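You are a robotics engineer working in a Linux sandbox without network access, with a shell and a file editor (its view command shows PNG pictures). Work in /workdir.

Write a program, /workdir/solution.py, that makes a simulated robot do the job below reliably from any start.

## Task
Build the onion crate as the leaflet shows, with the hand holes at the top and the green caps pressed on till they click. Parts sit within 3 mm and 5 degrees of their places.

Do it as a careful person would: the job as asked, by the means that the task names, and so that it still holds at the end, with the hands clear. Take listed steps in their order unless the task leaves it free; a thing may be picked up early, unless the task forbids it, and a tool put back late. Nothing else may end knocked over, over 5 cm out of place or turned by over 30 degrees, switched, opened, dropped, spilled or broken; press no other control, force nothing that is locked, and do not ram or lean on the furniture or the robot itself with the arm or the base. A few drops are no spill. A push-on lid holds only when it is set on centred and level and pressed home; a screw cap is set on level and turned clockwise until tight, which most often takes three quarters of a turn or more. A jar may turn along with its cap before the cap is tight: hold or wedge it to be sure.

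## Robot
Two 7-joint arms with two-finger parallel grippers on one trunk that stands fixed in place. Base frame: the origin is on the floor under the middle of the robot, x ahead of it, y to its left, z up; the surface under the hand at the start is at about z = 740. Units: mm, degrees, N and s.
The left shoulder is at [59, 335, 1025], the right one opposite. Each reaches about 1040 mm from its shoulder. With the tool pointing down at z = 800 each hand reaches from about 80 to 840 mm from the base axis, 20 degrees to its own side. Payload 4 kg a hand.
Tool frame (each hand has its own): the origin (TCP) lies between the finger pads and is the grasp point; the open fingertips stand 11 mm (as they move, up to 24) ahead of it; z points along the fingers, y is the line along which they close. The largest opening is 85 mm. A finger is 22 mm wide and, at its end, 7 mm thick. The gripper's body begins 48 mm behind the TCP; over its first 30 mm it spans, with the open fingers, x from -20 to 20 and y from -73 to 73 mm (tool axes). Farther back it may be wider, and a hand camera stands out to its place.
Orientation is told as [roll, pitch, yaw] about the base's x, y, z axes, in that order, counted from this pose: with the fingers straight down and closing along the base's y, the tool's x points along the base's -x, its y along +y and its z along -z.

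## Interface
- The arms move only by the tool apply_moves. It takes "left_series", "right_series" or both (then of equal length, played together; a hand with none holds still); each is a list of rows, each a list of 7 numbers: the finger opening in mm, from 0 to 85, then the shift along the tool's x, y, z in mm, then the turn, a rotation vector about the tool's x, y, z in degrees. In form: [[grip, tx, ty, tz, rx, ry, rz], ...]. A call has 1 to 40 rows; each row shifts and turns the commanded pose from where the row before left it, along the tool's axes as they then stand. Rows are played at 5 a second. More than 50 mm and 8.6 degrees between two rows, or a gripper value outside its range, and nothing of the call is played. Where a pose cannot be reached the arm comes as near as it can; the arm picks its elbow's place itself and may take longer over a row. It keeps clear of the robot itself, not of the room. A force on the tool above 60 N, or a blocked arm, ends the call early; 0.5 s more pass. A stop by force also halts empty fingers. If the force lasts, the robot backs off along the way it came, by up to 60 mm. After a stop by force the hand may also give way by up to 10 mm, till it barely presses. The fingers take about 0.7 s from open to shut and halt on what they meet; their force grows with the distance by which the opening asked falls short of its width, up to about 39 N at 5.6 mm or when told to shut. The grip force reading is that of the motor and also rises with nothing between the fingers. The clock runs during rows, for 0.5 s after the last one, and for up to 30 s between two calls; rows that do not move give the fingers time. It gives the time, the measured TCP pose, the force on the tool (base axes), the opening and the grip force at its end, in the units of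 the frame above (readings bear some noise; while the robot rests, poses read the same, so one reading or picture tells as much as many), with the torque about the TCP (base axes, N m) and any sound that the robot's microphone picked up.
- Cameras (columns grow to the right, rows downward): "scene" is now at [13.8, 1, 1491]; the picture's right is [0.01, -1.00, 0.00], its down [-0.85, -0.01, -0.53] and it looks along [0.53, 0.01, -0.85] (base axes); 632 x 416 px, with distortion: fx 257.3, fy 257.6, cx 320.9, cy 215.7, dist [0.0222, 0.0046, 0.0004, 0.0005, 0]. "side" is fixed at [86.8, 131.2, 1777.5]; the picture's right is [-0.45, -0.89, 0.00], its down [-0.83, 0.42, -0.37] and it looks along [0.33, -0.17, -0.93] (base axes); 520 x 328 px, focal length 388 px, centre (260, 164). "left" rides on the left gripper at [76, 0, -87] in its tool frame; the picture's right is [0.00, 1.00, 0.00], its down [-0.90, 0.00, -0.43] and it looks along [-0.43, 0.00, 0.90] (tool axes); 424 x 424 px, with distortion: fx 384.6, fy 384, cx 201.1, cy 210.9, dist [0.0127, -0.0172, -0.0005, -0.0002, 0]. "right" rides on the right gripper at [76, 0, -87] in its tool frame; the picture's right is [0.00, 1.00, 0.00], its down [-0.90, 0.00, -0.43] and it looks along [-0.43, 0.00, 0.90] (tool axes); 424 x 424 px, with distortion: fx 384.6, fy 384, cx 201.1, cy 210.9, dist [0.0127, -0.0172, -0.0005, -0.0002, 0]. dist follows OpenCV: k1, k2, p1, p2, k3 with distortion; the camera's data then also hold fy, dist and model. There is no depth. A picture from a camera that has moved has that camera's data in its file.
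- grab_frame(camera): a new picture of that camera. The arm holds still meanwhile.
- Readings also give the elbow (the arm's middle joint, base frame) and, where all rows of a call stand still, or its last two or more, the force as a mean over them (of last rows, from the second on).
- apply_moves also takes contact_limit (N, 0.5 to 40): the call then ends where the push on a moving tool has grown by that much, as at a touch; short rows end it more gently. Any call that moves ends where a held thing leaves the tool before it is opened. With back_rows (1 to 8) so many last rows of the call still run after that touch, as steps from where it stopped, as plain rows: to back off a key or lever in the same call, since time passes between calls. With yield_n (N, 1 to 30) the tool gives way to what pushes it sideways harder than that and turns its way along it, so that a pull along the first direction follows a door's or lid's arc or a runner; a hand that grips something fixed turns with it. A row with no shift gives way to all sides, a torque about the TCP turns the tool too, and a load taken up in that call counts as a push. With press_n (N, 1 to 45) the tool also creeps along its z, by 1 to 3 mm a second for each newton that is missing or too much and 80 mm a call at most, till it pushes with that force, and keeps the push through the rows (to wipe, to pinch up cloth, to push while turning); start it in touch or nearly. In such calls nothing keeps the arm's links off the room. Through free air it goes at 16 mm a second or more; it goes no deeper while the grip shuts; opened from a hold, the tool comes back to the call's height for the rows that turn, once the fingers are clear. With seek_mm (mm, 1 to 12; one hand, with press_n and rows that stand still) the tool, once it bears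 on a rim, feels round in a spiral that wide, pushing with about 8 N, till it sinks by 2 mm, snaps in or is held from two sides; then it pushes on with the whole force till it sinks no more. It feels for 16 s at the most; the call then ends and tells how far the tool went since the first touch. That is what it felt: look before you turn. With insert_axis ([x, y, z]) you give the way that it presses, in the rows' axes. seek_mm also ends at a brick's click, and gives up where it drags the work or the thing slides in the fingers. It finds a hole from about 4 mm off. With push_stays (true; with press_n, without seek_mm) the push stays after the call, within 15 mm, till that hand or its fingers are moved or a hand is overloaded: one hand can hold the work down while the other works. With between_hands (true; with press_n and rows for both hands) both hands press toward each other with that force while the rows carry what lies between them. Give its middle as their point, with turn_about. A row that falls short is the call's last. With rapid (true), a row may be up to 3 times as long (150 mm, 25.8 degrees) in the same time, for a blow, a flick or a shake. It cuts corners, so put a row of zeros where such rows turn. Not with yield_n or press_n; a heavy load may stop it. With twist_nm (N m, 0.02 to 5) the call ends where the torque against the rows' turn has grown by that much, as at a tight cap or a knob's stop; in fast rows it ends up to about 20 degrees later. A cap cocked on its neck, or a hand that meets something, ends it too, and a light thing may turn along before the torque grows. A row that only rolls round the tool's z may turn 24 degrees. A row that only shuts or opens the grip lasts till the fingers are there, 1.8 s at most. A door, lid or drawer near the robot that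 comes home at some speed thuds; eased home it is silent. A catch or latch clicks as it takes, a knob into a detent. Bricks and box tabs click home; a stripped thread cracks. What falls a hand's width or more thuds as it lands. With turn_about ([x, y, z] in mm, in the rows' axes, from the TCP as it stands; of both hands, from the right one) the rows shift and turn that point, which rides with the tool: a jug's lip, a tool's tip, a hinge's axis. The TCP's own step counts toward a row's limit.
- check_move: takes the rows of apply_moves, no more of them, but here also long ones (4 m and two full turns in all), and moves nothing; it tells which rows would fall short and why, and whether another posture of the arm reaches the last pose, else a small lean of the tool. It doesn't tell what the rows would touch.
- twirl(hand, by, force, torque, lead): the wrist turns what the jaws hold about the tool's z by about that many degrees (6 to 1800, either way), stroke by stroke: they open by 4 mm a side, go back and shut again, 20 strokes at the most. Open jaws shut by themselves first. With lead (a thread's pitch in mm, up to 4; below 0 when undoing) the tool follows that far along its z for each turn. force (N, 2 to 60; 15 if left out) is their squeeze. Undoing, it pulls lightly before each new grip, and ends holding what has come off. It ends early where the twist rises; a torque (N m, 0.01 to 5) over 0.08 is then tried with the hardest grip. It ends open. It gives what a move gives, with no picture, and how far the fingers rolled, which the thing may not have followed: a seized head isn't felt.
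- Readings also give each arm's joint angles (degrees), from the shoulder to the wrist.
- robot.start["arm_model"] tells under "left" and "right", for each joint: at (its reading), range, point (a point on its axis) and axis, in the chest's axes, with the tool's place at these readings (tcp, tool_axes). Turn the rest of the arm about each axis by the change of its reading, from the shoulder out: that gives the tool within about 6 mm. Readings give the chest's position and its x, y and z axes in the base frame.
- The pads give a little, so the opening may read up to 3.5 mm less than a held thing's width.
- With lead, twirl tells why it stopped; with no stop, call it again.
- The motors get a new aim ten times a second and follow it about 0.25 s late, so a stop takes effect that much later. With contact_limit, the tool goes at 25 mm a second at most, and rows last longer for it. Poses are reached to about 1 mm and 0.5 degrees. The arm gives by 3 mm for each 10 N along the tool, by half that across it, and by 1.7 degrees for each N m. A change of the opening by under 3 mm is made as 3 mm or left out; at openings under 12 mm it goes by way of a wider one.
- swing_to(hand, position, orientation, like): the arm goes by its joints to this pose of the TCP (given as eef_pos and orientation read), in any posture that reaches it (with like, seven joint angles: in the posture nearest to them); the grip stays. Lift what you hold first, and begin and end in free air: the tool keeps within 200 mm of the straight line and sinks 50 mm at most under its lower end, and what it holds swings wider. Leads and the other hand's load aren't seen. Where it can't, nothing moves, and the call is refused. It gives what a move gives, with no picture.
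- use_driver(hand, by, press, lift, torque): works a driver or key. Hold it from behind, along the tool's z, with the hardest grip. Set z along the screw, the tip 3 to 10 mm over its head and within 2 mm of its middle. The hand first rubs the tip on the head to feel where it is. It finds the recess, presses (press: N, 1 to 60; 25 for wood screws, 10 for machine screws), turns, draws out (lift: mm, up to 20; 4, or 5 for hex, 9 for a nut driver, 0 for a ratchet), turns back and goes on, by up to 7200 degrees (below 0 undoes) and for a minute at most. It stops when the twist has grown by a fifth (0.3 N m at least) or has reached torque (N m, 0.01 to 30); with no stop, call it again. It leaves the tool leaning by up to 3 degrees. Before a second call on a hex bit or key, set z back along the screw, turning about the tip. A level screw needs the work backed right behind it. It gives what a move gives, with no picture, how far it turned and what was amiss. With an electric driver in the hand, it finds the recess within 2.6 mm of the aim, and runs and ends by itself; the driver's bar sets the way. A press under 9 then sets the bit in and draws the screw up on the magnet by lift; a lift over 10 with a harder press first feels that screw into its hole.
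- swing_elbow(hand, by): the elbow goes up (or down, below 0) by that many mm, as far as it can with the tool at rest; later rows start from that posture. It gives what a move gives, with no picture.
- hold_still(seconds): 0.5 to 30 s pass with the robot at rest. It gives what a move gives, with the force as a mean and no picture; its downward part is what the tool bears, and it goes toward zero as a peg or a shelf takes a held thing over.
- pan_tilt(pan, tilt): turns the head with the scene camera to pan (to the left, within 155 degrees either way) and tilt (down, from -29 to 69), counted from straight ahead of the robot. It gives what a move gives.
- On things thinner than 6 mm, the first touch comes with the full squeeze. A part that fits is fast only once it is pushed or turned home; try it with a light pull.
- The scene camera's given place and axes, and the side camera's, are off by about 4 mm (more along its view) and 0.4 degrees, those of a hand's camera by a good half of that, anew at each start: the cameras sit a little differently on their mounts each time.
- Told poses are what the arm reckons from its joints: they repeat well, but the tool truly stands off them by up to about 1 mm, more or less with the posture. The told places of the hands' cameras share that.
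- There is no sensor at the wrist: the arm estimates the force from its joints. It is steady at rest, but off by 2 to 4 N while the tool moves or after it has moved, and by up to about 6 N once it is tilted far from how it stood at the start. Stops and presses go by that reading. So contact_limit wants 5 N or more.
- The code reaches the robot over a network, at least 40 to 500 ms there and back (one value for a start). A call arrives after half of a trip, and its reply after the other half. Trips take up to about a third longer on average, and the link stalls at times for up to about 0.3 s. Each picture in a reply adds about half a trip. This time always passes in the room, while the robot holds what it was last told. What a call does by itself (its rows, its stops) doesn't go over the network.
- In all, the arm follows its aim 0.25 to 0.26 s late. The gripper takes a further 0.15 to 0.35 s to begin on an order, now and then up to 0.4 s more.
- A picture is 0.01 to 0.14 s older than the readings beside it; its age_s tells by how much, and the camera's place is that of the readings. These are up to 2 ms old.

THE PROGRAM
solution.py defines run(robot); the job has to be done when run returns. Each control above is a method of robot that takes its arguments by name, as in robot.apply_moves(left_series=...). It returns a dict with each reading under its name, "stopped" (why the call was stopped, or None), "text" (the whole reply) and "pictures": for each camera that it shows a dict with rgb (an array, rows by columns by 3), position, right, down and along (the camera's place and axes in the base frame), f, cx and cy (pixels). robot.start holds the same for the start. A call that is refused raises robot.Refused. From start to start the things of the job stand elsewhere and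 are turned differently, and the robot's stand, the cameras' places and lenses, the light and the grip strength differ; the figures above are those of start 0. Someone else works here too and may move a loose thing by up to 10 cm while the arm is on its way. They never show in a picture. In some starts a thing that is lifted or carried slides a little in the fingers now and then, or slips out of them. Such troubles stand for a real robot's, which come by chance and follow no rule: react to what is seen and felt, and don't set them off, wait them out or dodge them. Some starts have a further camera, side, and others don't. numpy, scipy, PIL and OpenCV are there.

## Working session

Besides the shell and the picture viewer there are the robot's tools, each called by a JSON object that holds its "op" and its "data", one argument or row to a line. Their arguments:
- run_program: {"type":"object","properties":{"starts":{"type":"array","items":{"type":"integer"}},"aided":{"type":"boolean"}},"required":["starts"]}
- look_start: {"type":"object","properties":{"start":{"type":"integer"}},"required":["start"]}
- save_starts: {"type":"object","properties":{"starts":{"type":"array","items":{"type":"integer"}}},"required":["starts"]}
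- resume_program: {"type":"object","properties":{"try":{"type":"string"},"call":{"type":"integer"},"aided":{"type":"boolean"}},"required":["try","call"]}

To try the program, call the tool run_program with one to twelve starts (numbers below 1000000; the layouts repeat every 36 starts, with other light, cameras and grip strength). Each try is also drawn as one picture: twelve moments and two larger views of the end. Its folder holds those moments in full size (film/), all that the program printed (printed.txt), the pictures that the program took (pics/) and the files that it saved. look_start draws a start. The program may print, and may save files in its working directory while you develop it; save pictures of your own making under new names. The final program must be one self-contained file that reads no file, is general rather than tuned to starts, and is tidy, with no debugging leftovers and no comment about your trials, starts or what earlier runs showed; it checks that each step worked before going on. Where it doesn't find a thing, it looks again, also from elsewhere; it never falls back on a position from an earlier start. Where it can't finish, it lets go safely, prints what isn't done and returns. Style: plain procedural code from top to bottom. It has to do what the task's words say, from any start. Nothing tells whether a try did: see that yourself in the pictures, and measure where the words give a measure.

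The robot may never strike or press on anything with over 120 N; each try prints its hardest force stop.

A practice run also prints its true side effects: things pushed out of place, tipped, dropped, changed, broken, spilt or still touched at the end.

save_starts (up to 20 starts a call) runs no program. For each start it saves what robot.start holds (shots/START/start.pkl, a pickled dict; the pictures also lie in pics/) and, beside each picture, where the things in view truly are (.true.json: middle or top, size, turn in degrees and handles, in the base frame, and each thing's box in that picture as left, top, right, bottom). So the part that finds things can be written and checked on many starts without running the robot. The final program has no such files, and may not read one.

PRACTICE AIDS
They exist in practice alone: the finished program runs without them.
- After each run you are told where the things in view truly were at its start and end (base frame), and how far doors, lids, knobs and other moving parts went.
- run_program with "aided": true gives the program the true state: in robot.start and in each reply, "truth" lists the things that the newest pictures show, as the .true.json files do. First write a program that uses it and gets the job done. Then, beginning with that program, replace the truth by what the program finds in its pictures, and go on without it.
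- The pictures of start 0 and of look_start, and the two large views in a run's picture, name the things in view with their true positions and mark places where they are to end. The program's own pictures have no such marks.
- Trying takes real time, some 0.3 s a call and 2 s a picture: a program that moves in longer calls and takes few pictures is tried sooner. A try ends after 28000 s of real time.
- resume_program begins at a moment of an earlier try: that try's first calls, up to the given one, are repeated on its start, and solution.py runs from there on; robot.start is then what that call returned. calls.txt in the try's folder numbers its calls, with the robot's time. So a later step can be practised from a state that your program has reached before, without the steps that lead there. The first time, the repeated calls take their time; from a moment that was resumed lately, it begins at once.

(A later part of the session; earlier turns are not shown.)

```bash
cd /workdir; cat src/e_job.py src/f_take.py
```

```text
# ---------------------------------------------------------------- getting to know the table

def resting(part, across=3.0, turn=2.0):
    """A body for a part that stands on something: it can only have shifted and turned level."""
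    return body([part], frame(middle_of(part)), (across, across, 0.02, 0.15, 0.15, turn))


def wake_up(robot):
    """Note where the arms are, and bring both into a known posture at the sides."""
    start = robot.start
    job.clear()
    job.update(robot=robot, now=start, things=[], lost=[], heard="")
    chest = from_axes(start["chest position"], start["chest axes"])
    for hand in OTHER:
        job[hand] = {"aim": measured(hand), "grip": 85, "holds": None, "correction": np.eye(4),
                     "shoulder": apply(chest, start["arm_model"][hand]["point"][1])}
    for hand in OTHER:
        swing_home(hand)


def survey(pan, tilt):
    """Find the board, the two mats with their parts, the leaflet and the caps in a scene picture."""
    job["now"] = job["robot"].pan_tilt(pan=pan, tilt=tilt)
    job.update(things=[], lost=[])
    view = look("scene")
    for kind, z, low, high in (("board", TABLE + 18, (250, -350, -90), (820, 350, 81)),
                               ("left mat", MAT, (150, 0, -27), (620, 620, 27)),
                               ("right mat", MAT, (230, -620, -27), (700, 0, 27))):
        pose, score = find_by_colour(view, kind, z, low, high)
        log(kind, step_of(pose), score)  #DEV
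        if score < 0.6:
            raise Setback(f"the {kind} was not found")
        job[kind] = new_part(kind, pose)
        job[kind]["parts"] = [new_part(name, pose @ place) for name, place in LAID_OUT.get(kind, [])]
        job["things"] += [job[kind]] + job[kind]["parts"]
    x, y = job["board"]["pose"][:2, 3]
    pose, _ = find_by_colour(view, "leaflet", TABLE, (x + 60, y - 250, -27), (x + 350, y + 250, 27))
    job["leaflet"] = new_part("leaflet", pose @ LEAFLET_LEAN)
    job["things"].append(job["leaflet"])
    note_caps(view)


def loose(kind):
    return [thing for thing in job["things"] if thing["kind"] == kind and not thing.get("placed")]


def crate_parts():
    return [job["board"]] + [thing for thing in job["things"] if thing.get("placed")]


def forget(part):
    job["things"][:] = others_than(part)


def others_than(part):
    return [thing for thing in job["things"] if thing is not part]


def lose(part):
    """A loose part is no longer where it was thought to be."""
    if part["kind"] == "cap":
        part["seen"] = False
    elif not part.get("placed") and not is_among(part, job["lost"]):
        forget(part)
        job["lost"].append(part)


def note_caps(view):
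    """Add the caps that a picture shows and that aren't known yet."""
    for spot in green_spots(view):
        known = [middle_of(cap) for cap in job["things"] if cap["kind"] == "cap"]
        if all(norm(np.cross(middle - spot, unit(spot - view["pose"][:3, 3]))) > 20 for middle in known):
            job["things"].append(new_part("cap", cap_pose(spot, UP)))


def calibrate(hand):
    """Look at the hand's own mat from several sides, to place its parts and the camera on its mount."""
    park(OTHER[hand])
    mat = job[hand + " mat"]
    target = np.mean([middle_of(part) for part in mat["parts"]], axis=0)
    together = body([mat] + mat["parts"], frame(target), (15, 15, 0, 0, 0, 3))
    mount = body([], None, (2.5, 2.5, 3.5, 0.3, 0.3, 0.3))
    for roll, aside in ((120, 0), (85, 50), (20, -60), (-50, 60), (-125, -50)):
        poses = [aimed_at(target, 310, yaw, (0, 0)) @ frame((0, aside, 0)) for yaw in range(0, 360, 5)]
        pose = min(poses, key=lambda p: abs(posture(hand, p)["roll"] + SIDE[hand] * roll))
        if posture(hand, pose)["strain"] > 1 or not travel(hand, raised(pose, underside(hand)), rest=3):
            continue
        view = look(hand)
        mount["members"].append(view), mount["start"].append(view["told"])
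        move_body(mount, mount["step"])
        if len(mount["members"]) == 1:
            search([view], together, (22, 22, 0, 0, 0, 3), 5.0)
            search([view], together, (4, 4, 0, 0, 0, 1), 2.0)
        fit(mount["members"], [together, mount], reaches=(7, 5, 3.5, 2.5))
        log(hand, roll, job["now"][hand + "_joint angles"], mount["step"], together["step"], np.array([p["found"] for p in mat["parts"]]))  #DEV
    if len(mount["members"]) < 2 or share_found(mat["parts"]) < 0.6:
        raise Setback(f"the parts on the {hand} mat were not found")
    fit(mount["members"], [mount] + [resting(part, 1.0, 1.0) for part in mat["parts"]], reaches=(3.5, 2.5, 2.5))
    job[hand]["correction"] = frame(mount["step"][:3], mount["step"][3:])
    for part in mat["parts"]:
        part["home"] = part["pose"]
    log(hand, mount["step"], np.array([p["found"] for p in mat["parts"]]))  #DEV
    keep("cal_" + hand, mount["members"])  #DEV


def inspect_cap(cap):
    """Look at a cap from all round, to see where it lies and which way up. It is forgotten if it is gone."""
    views = views_round(middle_of(cap), 300, 42)
    others = [middle_of(thing) for thing in others_than(cap) if thing["kind"] == "cap"]
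    middle = greenest_point(views, middle_of(cap), others)
    keep("cap", views)  #DEV
    if middle is None:
        return forget(cap)
    cap.update(pose=cap_pose(middle, UP), seen=True)
    locate(views, [cap], frame(middle), (2, 2, 1.5, 0, 0, 0), (6, 6, 6, 0, 0, 0), 0.85)
    middle = middle_of(cap)
    axis = cap_axis(views, middle)
    if axis[2] < 0.99:
        cap["pose"] = cap_pose(middle, axis)
        fit(views, [body([cap], frame(middle), (1, 1, 1, 5, 5, 5))], reaches=(2.5, 2.5))
        axis = cap["pose"][:3, 2]
        cap["pose"] = cap_pose(middle_of(cap), axis if axis[2] > -0.98 else -UP)
    log("cap", middle_of(cap), "tilt", angle_between(cap["pose"][:3, 2], UP), cap["pose"][:3, 2], cap["found"])  #DEV


# ---------------------------------------------------------------- choosing a grasp

def grip(axes, width, gap, points, depth, lifts):
    """A way to hold a part: the axes along which the fingers may close, the part's width there, the
    opening that goes round it, the points that they may grip as (cost, x, z), how far the fingertips
    go past such a point, and by how much the grip may be shallower where there is no room."""
    return {"axes": axes, "width": width, "gap": gap, "points": points, "depth": depth, "lifts": lifts}


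def either_side(z, *alongs):
    return [((x / 45) ** 2, x, z) for x in sorted({sign * along for along in alongs for sign in (1, -1)})]


GRIPS = {
    "post": [grip([X, Y], 24, 42, [(0, 0, 82), (1.5, 0, 55), (2, 0, 25)], 19.5, (0, 6, 12, 18))],
    "end board": [grip([Y], 7, 26, either_side(78, 0, 12, 24, 36, 46), 20, (0, 8, 16, 24)),
                  grip([Z], 66, 73, either_side(33, 0, 8), 2.2, (0, 1, 2)),
                  grip([Z], 16, 23, either_side(94, 0, 8), 2.2, (0, 1, 2))],
    "slat": [grip([Y], 7, 18, either_side(16, 0, 15, 30, 50), 12, (0, 4, 8, 12)),
             grip([Z], 27, 37, either_side(17, 0, 25, 52), 2.2, (0, 1, 2))],
    "rail": [grip([Y], 26, 34, either_side(5, 0, 20, 50, 75), 9, (0, 2, 4, 6, 8)),
             grip([Z], 10, 24, either_side(5, 0, 40, 75), 11, (0, 4, 8))],
    "cap": [grip([level(0, 0, 0, a)[:3, 0] for a in range(0, 180, 30)], 24, 36, [(0, 0, 11.5)], 8, (0, 2, 4, 6)),
            grip([Z, unit(Y + Z), unit(Y - Z)], 25, 38, [(2, 0, 11.5)], 8, (0, 2, 4, 6))],
}
USUAL_HAND = {"post": "right", "end board": "right", "slat": "left", "rail": "left", "cap": "right"}


def between_fingers(y):
    """The way up that passes between fingers which close along y."""
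    return unit(UP - y * y[2])


def grasps_of(part):
    """Tool poses for gripping a part as it lies, each with a cost for leaning and being off its middle.
    A leaning finger's corner goes no deeper than an upright finger's tip."""
    for how in GRIPS[part["kind"]]:
        for axis, sign in itertools.product(how["axes"], (1, -1)):
            y = sign * part["pose"][:3, :3] @ axis
            up = between_fingers(y)
            leans = range(-60, 61, 5 if part["kind"] == "cap" and part["pose"][2, 2] < 0.9 else 10)
            for lean, (cost, x, z) in itertools.product(leans if abs(y[2]) < 0.6 else (), how["points"]):
                corner = how["depth"] * np.cos(np.radians(lean)) + 11 * np.sin(np.radians(abs(lean)))
                point = apply(part["pose"], (x, 0, z)) + up * max(corner - max(how["depth"], 10 * (how["depth"] > 5)), 0)
                tool = from_axes(point, [np.cross(up, y), y, -up]) @ frame(turn=(0, lean, 0))
                yield cost + (lean / 30) ** 2 + 10 * abs(y[2]), how, tool @ frame(Z * (how["depth"] - fingertip(how["width"])))


def reach_strain(hand, pose, points):
    return max(posture(hand, tool)["strain"] for tool in (pose, raised(pose, points)))


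def ways_to_carry(hand, parts, goals, count=6):
    """The best ways to take one of these parts to a goal, within reach and touching nothing.

    goals(part, grasp) lists where a part may go when it is held so, as (cost, pose).
    """
    choices = []
    for part in parts:
        for cost, how, pick in grasps_of(part):
            grasp = inv(part["pose"]) @ pick
            points = np.vstack([box_corners(hand_boxes(how["gap"])), load_points(part["kind"], inv(grasp))])
            strain = reach_strain(hand, pick, points)
            for extra, goal in goals(part, grasp) if strain < 1 else ():
                put = goal @ grasp
                put_strain = reach_strain(hand, put, points) if put[2, 2] < -0.3 else 1
                if put_strain < 1:
                    choices.append({"cost": cost + extra + 2 * (strain ** 2 + put_strain ** 2), "part": part,
                                    "how": how, "pick": pick, "goal": goal, "points": points})
    ways = []
    for way in sorted(choices, key=lambda way: way["cost"])[:600]:
        if len(ways) >= count and way["cost"] > ways[count - 1]["cost"]:
            break
        if find_room(way):
            ways = sorted(ways + [way], key=lambda way: way["cost"])
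    return ways[:count]


def find_room(way):
    """Settle on the deepest grip at which the hand touches nothing, neither taking nor putting."""
    part, how = way["part"], way["how"]
    for lift in how["lifts"]:
        pick = shifted(way["pick"], lift * between_fingers(way["pick"][:3, 1]))
        grasp = inv(part["pose"]) @ pick
        room = min(clearance(pose @ grasp, gap, others_than(part))
                   for pose in (part["pose"], way["goal"]) for gap in (how["gap"], how["width"]))
        if min(room, clearance(pick, how["gap"], [part])) > 1.2:
            way.update(pick=pick, grasp=grasp, cost=way["cost"] + max(0.5 - room / 10, 0) + lift / 30)
            way["room"] = round(float(room), 1), lift  #DEV
            return True
    return False


# ---------------------------------------------------------------- taking a part, and letting it go

def steer(hand, tool, wanted, gain=1.0):
    """The pose to ask for, so that the tool, now truly at one pose, comes to the wanted one."""
    return stepped(tool, gain * step_of(inv(tool) @ wanted)) @ inv(tool) @ job[hand]["aim"]


def backed_off(tool, distance):
    return shifted(tool, distance * between_fingers(tool[:3, 1]))


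def hover_over(hand, way):
    """Open the hand high over a part; the other hand makes way if need be."""
    hover = raised(backed_off(way["pick"], 50), box_corners(hand_boxes(60)))
    if arms_apart(hand, hover, job[OTHER[hand]]["aim"]) < 80:
        park(OTHER[hand])
    job[hand]["grip"] = 60
    return travel(hand, hover)


def can_carry(hand, way):
    put = way["goal"] @ way["grasp"]
    return can_reach(hand, [way["pick"]] + thinned(over_the_top(hand, way["pick"], put, way["points"])) + [put])


def confirm_place(hand, part, span):
    """See that a part lies where it is thought to, and place it exactly. Returns the tool's true pose."""
    view = look(hand)
    turn = 0 if part["kind"] == "cap" else 1
    before = part["pose"]  #DEV
    found = locate([view], [part], frame(middle_of(part)), (2, 2, 0.02, 0.1, 0.1, turn),
                   (span, span, 0, 0, 0, 5 * turn), 0.8)
    log("take", part["kind"], step_of(inv(before) @ part["pose"]), "found", found, int(part["shown"]), "lag", step_of(inv(job[hand]["aim"]) @ view["tool"])[:3], truth_near(part["kind"], middle_of(part)))  #DEV
    keep("take_" + part["kind"], [view])  #DEV
    if found < (0.35 if part["kind"] == "cap" else 0.55):
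        lose(part)
        raise Setback(f"the {part['kind']} is not where it was")
    return view["tool"]


def grip_part(hand, way):
    """Look at a part from just above it, then go round it and shut the fingers."""
    part, how = way["part"], way["how"]
    job[hand].update(grip=min(how["gap"] + 14, 85), gap=how["gap"], width=how["width"])
    if not move(hand, [backed_off(way["pick"], 45)], rest=3):
        raise Setback(f"the hand did not get to the {part['kind']}")
    tool = confirm_place(hand, part, 8)
    pick = steer(hand, tool, part["pose"] @ way["grasp"])
    job[hand]["grip"] = how["gap"]
    move(hand, [backed_off(pick, 42)], rest=3)
    arrived = move(hand, [pick], contact_limit=10)
    if not arrived and norm((job[hand]["aim"] - pick)[:3, 3]) < 4:
        arrived = move(hand, [backed_off(job[hand]["aim"], 1)])
    if arrived:
        set_grip(hand, 0)
    log("gripped", arrived, opening(hand), job["now"][hand + "_ft_force"])  #DEV
    if not arrived or not is_holding(hand):
        let_go(hand)
        lose(part)
        raise Setback(f"the fingers did not close on the {part['kind']}")


def note_grip(hand, part, grasp, origin):
    job[hand].update({"holds": part, "as gripped": inv(grasp), "in hand": inv(grasp), "origin": origin})


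def take(hand, way):
    """Grip a part and lift it out of its place. A cap's seat in the fingers shows best while it still stands."""
    part, grasp = way["part"], way["grasp"]
    grip_part(hand, way)
    if part["kind"] == "cap":
        view = look(hand)
        fit([view], [body([part], frame(middle_of(part)), (0.5, 0.5, 0, 0, 0, 0))], reaches=(4, 3, 2.5))
        grasp = inv(part["pose"]) @ view["tool"]
        log("   in fingers", step_of(inv(way["grasp"]) @ grasp), part["found"])  #DEV
        keep("gripped_cap", [view])  #DEV
    note_grip(hand, part, grasp, part["pose"])
    move_by(hand, UP * 24, stride=8)


def push_down(hand, distance, force):
    """Move down till the push has grown by this force, and tell how far the tool truly went."""
    before = measured(hand)
    arrived = move_by(hand, -UP * distance, stride=5 if distance > 35 else 2, rest=1, contact_limit=force)
    log("  push", distance, force, "-" if arrived else "stopped", measured(hand)[:3, 3] - before[:3, 3], job["now"][hand + "_ft_force"])  #DEV
    return before[2, 3] - measured(hand)[2, 3]


def let_go(hand):
    """Open the fingers a little, and go straight up."""
    job[hand]["holds"] = None
    set_grip(hand, job[hand]["gap"])
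    move(hand, [backed_off(job[hand]["aim"], 42)], stride=14)
    job[hand]["grip"] = 60
    rise(hand)


def put_back(hand):
    """Set what is left in the fingers down where it came from; it has to be looked for again."""
    part = job[hand]["holds"]
    part["pose"] = measured(hand) @ job[hand]["in hand"]
    if opening(hand) > 2.5:
        job[hand]["width"] = opening(hand)
        travel(hand, raised(job[hand]["origin"] @ inv(job[hand]["in hand"]), underside(hand)), rest=2)
        part["pose"] = job[hand]["origin"]
        push_down(hand, (job[hand]["aim"] @ job[hand]["in hand"])[2, 3] - part["pose"][2, 3] + 3, 7)
    let_go(hand)
    lose(part)
```

```bash
cd /workdir; cat src/g_put.py src/z_run.py
```

```text
# ---------------------------------------------------------------- putting a part in

def crate_body(across=3.0, turn=1.0):
    return body(crate_parts(), job["board"]["pose"], (across, across, 0, 0, 0, turn))


def watcher_body(view):
    """The two arms don't quite agree on where things are, so the idle hand's picture may shift a little."""
    return body([view], shifted(job["board"]["pose"], UP * 50), (1.5, 1.5, 0.7, 0.15, 0.15, 0.2))


def seated(seat):
    return job["board"]["pose"] @ seat


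def watch(hand, slot, others, aside=0):
    """Bring the idle hand's camera to where it sees a part go in, across the crate's corner."""
    board = job["board"]["pose"]
    target = apply(seated(slot["seats"][0]), SHAPES[slot["kind"]]["middle"]) + UP * slot["entry"] * 0.7

    def misfit(sight):
        x, y, z = sight @ board[:3, :3]
        wanted = {"end board": 30, "slat": 60, "rail": 60}.get(slot["kind"], 45) + aside
        across, down = np.degrees(np.arctan2(abs(y), abs(x))), np.degrees(np.arcsin(-z))
        return ((across - wanted) / 40) ** 2 + ((down - 28) / 25) ** 2 + max(SIDE[hand] * sight[1] + 0.3, 0)

    job[hand]["grip"] = 85
    return go_to_view(hand, target, 340, misfit, others)


def look_at_crate(hand):
    """Pictures from both hands, with the crate placed anew in them; none if it is no longer there."""
    views = [look(hand), look(OTHER[hand])]
    if job[hand]["holds"] is not None:
        job[hand]["holds"]["pose"] = views[0]["tool"] @ job[hand]["in hand"]
    crate, watcher, results = crate_body(), watcher_body(views[1]), []
    for span in (0, 4, 12):
        move_body(crate, np.zeros(6))
        move_body(watcher, np.zeros(6))
        if span:
            search(views[:1], crate, (span, span, 0, 0, 0, span / 4), 2)
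        move_body(watcher, -best_step(views[1:], crate_parts(), watcher["about"], (7, 7, 0, 0, 0, 0), 2))
        fit(views, [crate, watcher], reaches=(3, 2.5, 2.5))
        results.append((share_found(crate_parts()) - span / 300, crate["step"], watcher["step"]))
        if results[-1][0] > 0.82:
            break
    share, crate_step, watcher_step = max(results, key=lambda result: result[0])
    log("  crate", crate_step[[0, 1, 5]], share, len(results), int(job["board"]["shown"]), watcher_step[:3])  #DEV
    if share <= 0.6: keep("nocrate", views)  #DEV
    move_body(crate, crate_step * (share > 0.6))
    move_body(watcher, watcher_step)
    return views if share > 0.6 else []


def locate_in_fingers(hand, views):
    """Find the held part in pictures, the hand's own first; it may have slid or turned between the pads.
    Returns a body for fitting it further."""
    part, tool = job[hand]["holds"], views[0]["tool"]
    y, up = tool[:3, 1], between_fingers(tool[:3, 1])
    about = from_axes(apply(tool, (0, 0, 5)), [np.cross(y, up), y, up])
    spread, spans, moves = (1.5, 0.6, 1.5, 0.2, 1.5, 0.2), (10, 0, 30, 0, 14, 0), (1, 0, 1, 0, 1, 0)
    if part["kind"] == "cap":
        spread, spans, moves = (0.1, 0.3, 1.5, 0, 0, 0), (0, 0, 8, 0, 0, 0), 0
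    slide = step_of(job[hand]["in hand"] @ inv(job[hand]["as gripped"])) * moves
    part["pose"] = stepped(tool, slide) @ job[hand]["as gripped"]
    locate(views, [part], about, spread, spans)
    return body([part], about, np.array(spread) * (1, 1, 1, 0.5, 1, 0.5))


def locate_over_crate(hand):
    """Measure where the held part is against the crate. Returns the tool's true pose, or None."""
    part, views = job[hand]["holds"], look_at_crate(hand)
    if not views:
        return None
    before = part["pose"]  #DEV
    held = locate_in_fingers(hand, views)
    fit(views, [crate_body(1, 0.3), watcher_body(views[1]), held], reaches=(2.5, 2.5))
    job[hand]["in hand"] = inv(views[0]["tool"]) @ part["pose"]
    log("  held", step_of(inv(held["about"]) @ part["pose"] @ inv(before) @ held["about"]), "f", part["found"], int(part["shown"]), truth_near(part["kind"], middle_of(part)))  #DEV
    keep("held_" + part["kind"], views)  #DEV
    return views[0]["tool"]


def offsets(part, pose):
    """How far the part stands sideways, and how high, at its worst, from where it would be at that pose."""
    form = SHAPES[part["kind"]]
    points = np.array([(0, 0, 0), form["middle"]]) if part["kind"] == "cap" else box_corners(form["bounds"])
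    off = apply(part["pose"], points) - apply(pose, points)
    return norm(off[:, :2], axis=1).max(), off[:, 2].max()


def line_up(hand, slot, seat):
    """Bring the held part just over its seat, correcting by the pictures till it is true."""
    part = job[hand]["holds"]
    for attempt in range(6):
        tool = locate_over_crate(hand)
        if tool is None:
            return False
        wanted = shifted(seated(seat), UP * (slot["entry"] + 4))
        aside, above = offsets(part, wanted)
        log("  off", step_of(inv(wanted) @ part["pose"]), aside)  #DEV
        if above < 8 and aside < 0.55 + 0.2 * attempt:
            return True
        if clearance(seated(seat) @ inv(job[hand]["in hand"]), opening(hand), others_than(part)) <= 0:
            return False
        aim = steer(hand, tool, wanted @ inv(job[hand]["in hand"]), 0.65 if aside < 2 and above < 8 else 1.0)
        move(hand, [shifted(aim, UP * max(job[hand]["aim"][2, 3] - aim[2, 3], 6))], stride=20)
        move(hand, [aim], stride=20, rest=2, contact_limit=12)
    return False


def lower(hand, slot, seat):
    """Lower the held part, looking again where it may have caught. Returns whether it went in.
    A slat or a cap that has caught would only turn in the fingers, so it isn't pushed on."""
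    part = job[hand]["holds"]
    short = offsets(part, seated(seat))[1]
    for most, force in {"slat": [(14, 8), (150, 8), (150, 16)], "cap": [(150, 7)]}.get(part["kind"], [(150, 8), (150, 16)]):
        short -= push_down(hand, min(short + force / 3, most), force)
        log("down short", short)  #DEV
        if short < 4:
            return True
        if force > 8 or part["kind"] != "post":
            if locate_over_crate(hand) is None:
                return False
            aside, short = offsets(part, seated(seat))
            log("then", aside, short, step_of(inv(seated(seat)) @ part["pose"]))  #DEV
            if short < 4 or short > slot["entry"] - 3 or aside > 4:
                return short < 4 and aside < 4
    return False


def insert(hand, slot, seat):
    """Line the held part up and lower it into its seat, anew if it catches. Returns whether it went in."""
    part, bias = job[hand]["holds"], np.zeros(3)
    for side in (1, -1, 0):
        if not line_up(hand, slot, shifted(seat, bias)):
            return False
        if lower(hand, slot, seat):
            return True
        drift = apply(inv(job["board"]["pose"]), part["pose"][:3, 3]) - seat[:3, 3]
        bias = np.clip(bias - 0.7 * drift, -1, 1) * (1, 1, 0)
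        if part["kind"] == "cap":
            bias = 1.5 * side * np.cross(job[hand]["aim"][:3, 1], UP) @ job["board"]["pose"][:3, :3]
        lowest = apply(part["pose"], SHAPES[part["kind"]]["outline"])[:, 2].min()
        clear = apply(seated(seat), SHAPES[part["kind"]]["outline"])[:, 2].min() + slot["entry"] + 6
        move_by(hand, UP * max(clear - lowest, 4), stride=10)
    return False


def press(hand, force):
    """Push down firmly, then ease off."""
    aim = job[hand]["aim"]
    went = push_down(hand, 0.8 * force, force)
    move(hand, [shifted(aim, UP * (1.5 - went))], stride=5)


def has_clicked():
    return "snap" in job["heard"] or "click" in job["heard"]


def choose_seat(hand, slots):
    """The best of these slots, and its seat, for the held part as it now sits in the fingers."""
    part, choices = job[hand]["holds"], []
    for slot in slots:
        for seat in slot["seats"]:
            put = seated(seat) @ inv(job[hand]["in hand"])
            strain = reach_strain(hand, put, underside(hand))
            if strain < 1 and put[2, 2] < -0.3 and clearance(put, opening(hand), others_than(part)) > 0:
                choices.append((strain - put[2, 2], slot, seat))
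    if not choices:
        raise Setback(f"the {part['kind']} cannot be put in as it sits in the fingers")
    return min(choices, key=lambda choice: choice[0])[1:]


def put_in(hand, slots, slot=None, seat=None):
    """Put the held part into a slot, or else into the best of these. Returns the slot."""
    part = job[hand]["holds"]
    job["heard"] = ""
    for aside in (0, -25, 25, -10):
        if seat is None:
            park(hand)
            find_crate(OTHER[hand])
            slot, seat = choose_seat(hand, slots)
            put = seated(seat) @ inv(job[hand]["in hand"])
            watch(OTHER[hand], slot, [put, raised(put, underside(hand))], aside)
        above = raised(seated(seat) @ inv(job[hand]["in hand"]), underside(hand))
        if travel(hand, above, rest=2) and insert(hand, slot, seat):
            for force in (28, 38) if part["kind"] == "cap" else (14,):
                if not has_clicked() or part["kind"] != "cap":
                    press(hand, force)
            let_go(hand)
            confirm_seated(hand, part, seat)
            return slot
        seat = None
    raise Setback(f"the {part['kind']} would not go in")


def confirm_seated(hand, part, seat):
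    """See that a part that was let go sits home, and press it down if it stands proud. A cap has to click."""
    is_cap = part["kind"] == "cap"
    for attempt in range(4):
        part["pose"] = seated(seat)
        if is_cap and has_clicked():
            return part.update(placed=True)
        views = look_at_crate(hand)
        if not views:
            break
        part["pose"] = seated(seat)
        found = locate(views, [part], part["pose"], (1, 1, 2) + (0.05 if is_cap else 0.7,) * 3, (2, 2, 14, 0, 0, 0), 0.75)
        tell_which_way_round(views, part, 10)
        aside, above = offsets(part, seated(seat))
        log("placed", step_of(inv(seated(seat)) @ part["pose"]), found, aside, above, job["heard"], truth_near(part["kind"], middle_of(part)))  #DEV
        keep("placed_" + part["kind"], views)  #DEV
        is_there = found > 0.35 and aside < 2.5 and abs(above) < 4.5 if is_cap else found > 0.5 and aside < 6
        if is_there and not is_cap and above < 2.2:
            return part.update(placed=True, pose=seated(seat))
        if not is_there or attempt == 3:
            break
        tap_down(hand, part, 40 if is_cap else 22)
    lose(part)
    raise Setback(f"the {part['kind']} is not in its seat")


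def touching_poses(hand, point, things):
    """Poses in which the shut fingertips touch a point and none of these things, the easiest first."""
    poses = [tool_pose(point, yaw, (0, lean)) @ frame((11 * np.sign(lean), 0, -fingertip(0)))
             for yaw in range(0, 360, 30) for lean in range(-45, 46, 15)]
    poses = [pose for pose in poses if posture(hand, pose)["strain"] < 1 and clearance(pose, 0, things) > 0]
    return sorted(poses, key=lambda pose: posture(hand, pose)["strain"] + 10 * pose[2, 2])


def touch(hand, pose):
    """Bring the shut fingertips down on what lies at a pose."""
    job[hand].update(grip=0, gap=0)
    if not travel(hand, shifted(pose, UP * 25), rest=3):
        return False
    move(hand, [steer(hand, look(hand)["tool"], shifted(pose, UP * 20))], rest=2)
    return push_down(hand, 50, 7) < 45


def tap_down(hand, part, force):
    """Press on a part's top with the shut fingertips."""
    top = apply(part["pose"], (0, 0, SHAPES[part["kind"]]["bounds"][:, 5].max()))
    for pose in touching_poses(hand, top, others_than(part))[:3]:
        if touch(hand, pose):
            press(hand, force)
            break
    let_go(hand)


# ---------------------------------------------------------------- the job

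def leaflet_steps():
    """The leaflet's steps in order. Each has slots: a kind of part, the poses on the board in which
    it sits right, and how far above them it enters."""
    def slot(kind, x, y, z, yaws, entry):
        return {"kind": kind, "seats": [level(x, y, z, yaw) for yaw in yaws], "entry": entry}

    steps = [[slot("post", x, y, 0, [180 + 90 * k], TENON) for k, (x, y) in enumerate(CORNERS)],
             [slot("end board", x, 0, 0, (90, 270), POST_HEIGHT) for x in (105, -105)]]
    steps += [[slot("slat", 0, y, z, (0, 180), POST_HEIGHT - z) for y in (65, -65)] for z in (0, 34, 68)]
    steps.append([slot("rail", 0, y, POST_HEIGHT, (0, 180), PIN_HEIGHT) for y in (65, -65)])
    steps.append([slot("cap", x, y, POST_HEIGHT + 10, range(0, 360, 30), PIN_HEIGHT - 10) for x, y in CORNERS])
    return steps


def upright_caps():
    """A cap that stands ready, in a list: it is searched for, and turned over, if need be."""
    for attempt in range(12):
        if not loose("cap"):
            search_for_caps()
        cap = min(loose("cap"), key=lambda cap: (not cap.get("seen"), middle_of(cap)[1]), default=None)
        if cap is None:
            break
        if not cap.get("seen"):
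            inspect_cap(cap)
        elif cap["pose"][2, 2] > 0.9:
            return [cap]
        elif not turn_cap(cap):
            break
    return []


def already_filled(parts, slots):
    """The slot in which one of these parts has come to sit right by itself; or None."""
    for part, slot in itertools.product(parts, slots):
        for seat in slot["seats"]:
            aside, above = offsets(part, seated(seat))
            if aside < 3.5 and above < 2.2:
                part.update(placed=True, pose=seated(seat))
                return slot
    return None


def carry_directly(parts, slots):
    """Take one of these parts and put it into a slot, the nearest if that can be done. Returns the slot."""
    usual = USUAL_HAND[slots[0]["kind"]]
    for hand in (usual, OTHER[usual]):
        for slot in sorted(slots, key=lambda slot: norm(seated(slot["seats"][0])[:3, 3] - job[hand]["shoulder"])):
            for way in ways_to_carry(hand, parts, lambda part, grasp: [(0, seated(seat)) for seat in slot["seats"]]):
                log("WAY", hand, slot["kind"], way["cost"], "room", way["room"], "grasp", way["grasp"][:3, 3], yaw_and_lean(way["grasp"])[1], "rolls", int(posture(hand, way["pick"])["roll"]), int(posture(hand, way["goal"] @ way["grasp"])["roll"]))  #DEV
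                put = way["goal"] @ way["grasp"]
                path = [put] + thinned(over_the_top(hand, way["pick"], put, way["points"]))
                if hover_over(hand, way) and watch(OTHER[hand], slot, path) and can_carry(hand, way):
                    seat = inv(job["board"]["pose"]) @ way["goal"]
                    take(hand, way)
                    return put_in(hand, slots, slot, seat)
    return None


def carry_by_both_hands(parts, slots):
    """Pick a fallen part up as it lies and pass it to the other hand, which puts it in. Returns the slot."""
    usual = USUAL_HAND[slots[0]["kind"]]
    for hand in (OTHER[usual], usual):
        for given in ways_to_carry(hand, parts, leaving_room, 12):
            for taken in ways_to_take_over(OTHER[hand], given, slots)[:3]:
                park(OTHER[hand])
                meeting = meeting_pose(hand, given, taken)
                if meeting is not None:
                    log("PASS", hand, given["cost"], given["room"], given["grasp"][:3, 3], given["how"]["width"], "taker", taken["cost"], taken["room"], taken["grasp"][:3, 3], yaw_and_lean(taken["grasp"])[1])  #DEV
                    if hover_over(hand, given) and can_carry(hand, dict(given, goal=meeting)):
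                        take(hand, given)
                        hand_over(hand, taken, meeting)
                        return put_in(OTHER[hand], slots)
    return None


def is_at_the_crate(part):
    wire = apply(inv(job["board"]["pose"]) @ part["pose"], SHAPES[part["kind"]]["wire"])
    return distance_to_boxes(wire * (1, 1, 0), SHAPES["board"]["boxes"]) < 15


def add_part(slots):
    """Fill one of these slots, with a part that has gone astray if there is one. Returns the slot."""
    kind = slots[0]["kind"]
    if len(crate_parts()) > 1 and overreach(job["board"]["pose"]) > 25:
        draw_crate_nearer()
    parts = upright_caps() if kind == "cap" else loose(kind)
    strays = [part for part in parts if part.get("stray")]
    in_racks = [part for part in parts if not part.get("stray")]
    filled = already_filled(strays, slots) or carry_directly(strays, slots) or carry_by_both_hands(strays, slots)
    if filled is None and not any(is_at_the_crate(part) and slide_into_the_open(part) for part in strays):
        filled = carry_directly(in_racks, slots) or carry_by_both_hands(in_racks, slots)
        if filled is None:
            for part in parts if kind == "cap" else strays:
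                if turn_cap(part) if kind == "cap" else slide_into_the_open(part):
                    break
                lose(part)
    if filled is None:
        raise Setback(f"no {kind} could be taken as it lay")
    return filled


def empty_hands():
    for hand in OTHER:
        if job[hand]["holds"] is not None:
            park(OTHER[hand])
            put_back(hand)
    for hand in OTHER:
        park(hand)


def fill_a_slot(slots, afresh):
    """One attempt at a step. After a setback the hands are emptied and everything is found anew."""
    if afresh:
        empty_hands()
        find_crate("left")
        find_lost(slots)
    return add_part(slots)


def get_ready(pan, tilt):
    survey(pan, tilt)
    calibrate("right")
    calibrate("left")
    find_crate("left")
    return True


def persist(action, attempts):
    """Do something with each set of arguments in turn, till it works. Returns its result, or None."""
    for arguments in attempts:
        try:
            return action(*arguments)
        except (Setback, job["robot"].Refused) as setback:
            print("Setback:", setback)
            log("SETBACK", setback)  #DEV
    return None


def run(robot):
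    wake_up(robot)
    steps = leaflet_steps()
    ready = persist(get_ready, [(0, 56), (10, 50), (-10, 62)])
    steps = resume(steps)  #DEV
    while ready and steps:
        checkpoint(steps)  #DEV
        filled = persist(fill_a_slot, [(steps[0], attempt > 0) for attempt in range(8)])
        if filled is None:
            break
        steps[0] = [slot for slot in steps[0] if slot is not filled]
        steps = [slots for slots in steps if slots]
    persist(empty_hands, [()] * 3)
    missing = [f"{len(slots)} x {slots[0]['kind']}" for slots in steps]
    print("Not done: " + ", ".join(missing) if missing else "The crate is built.")
```

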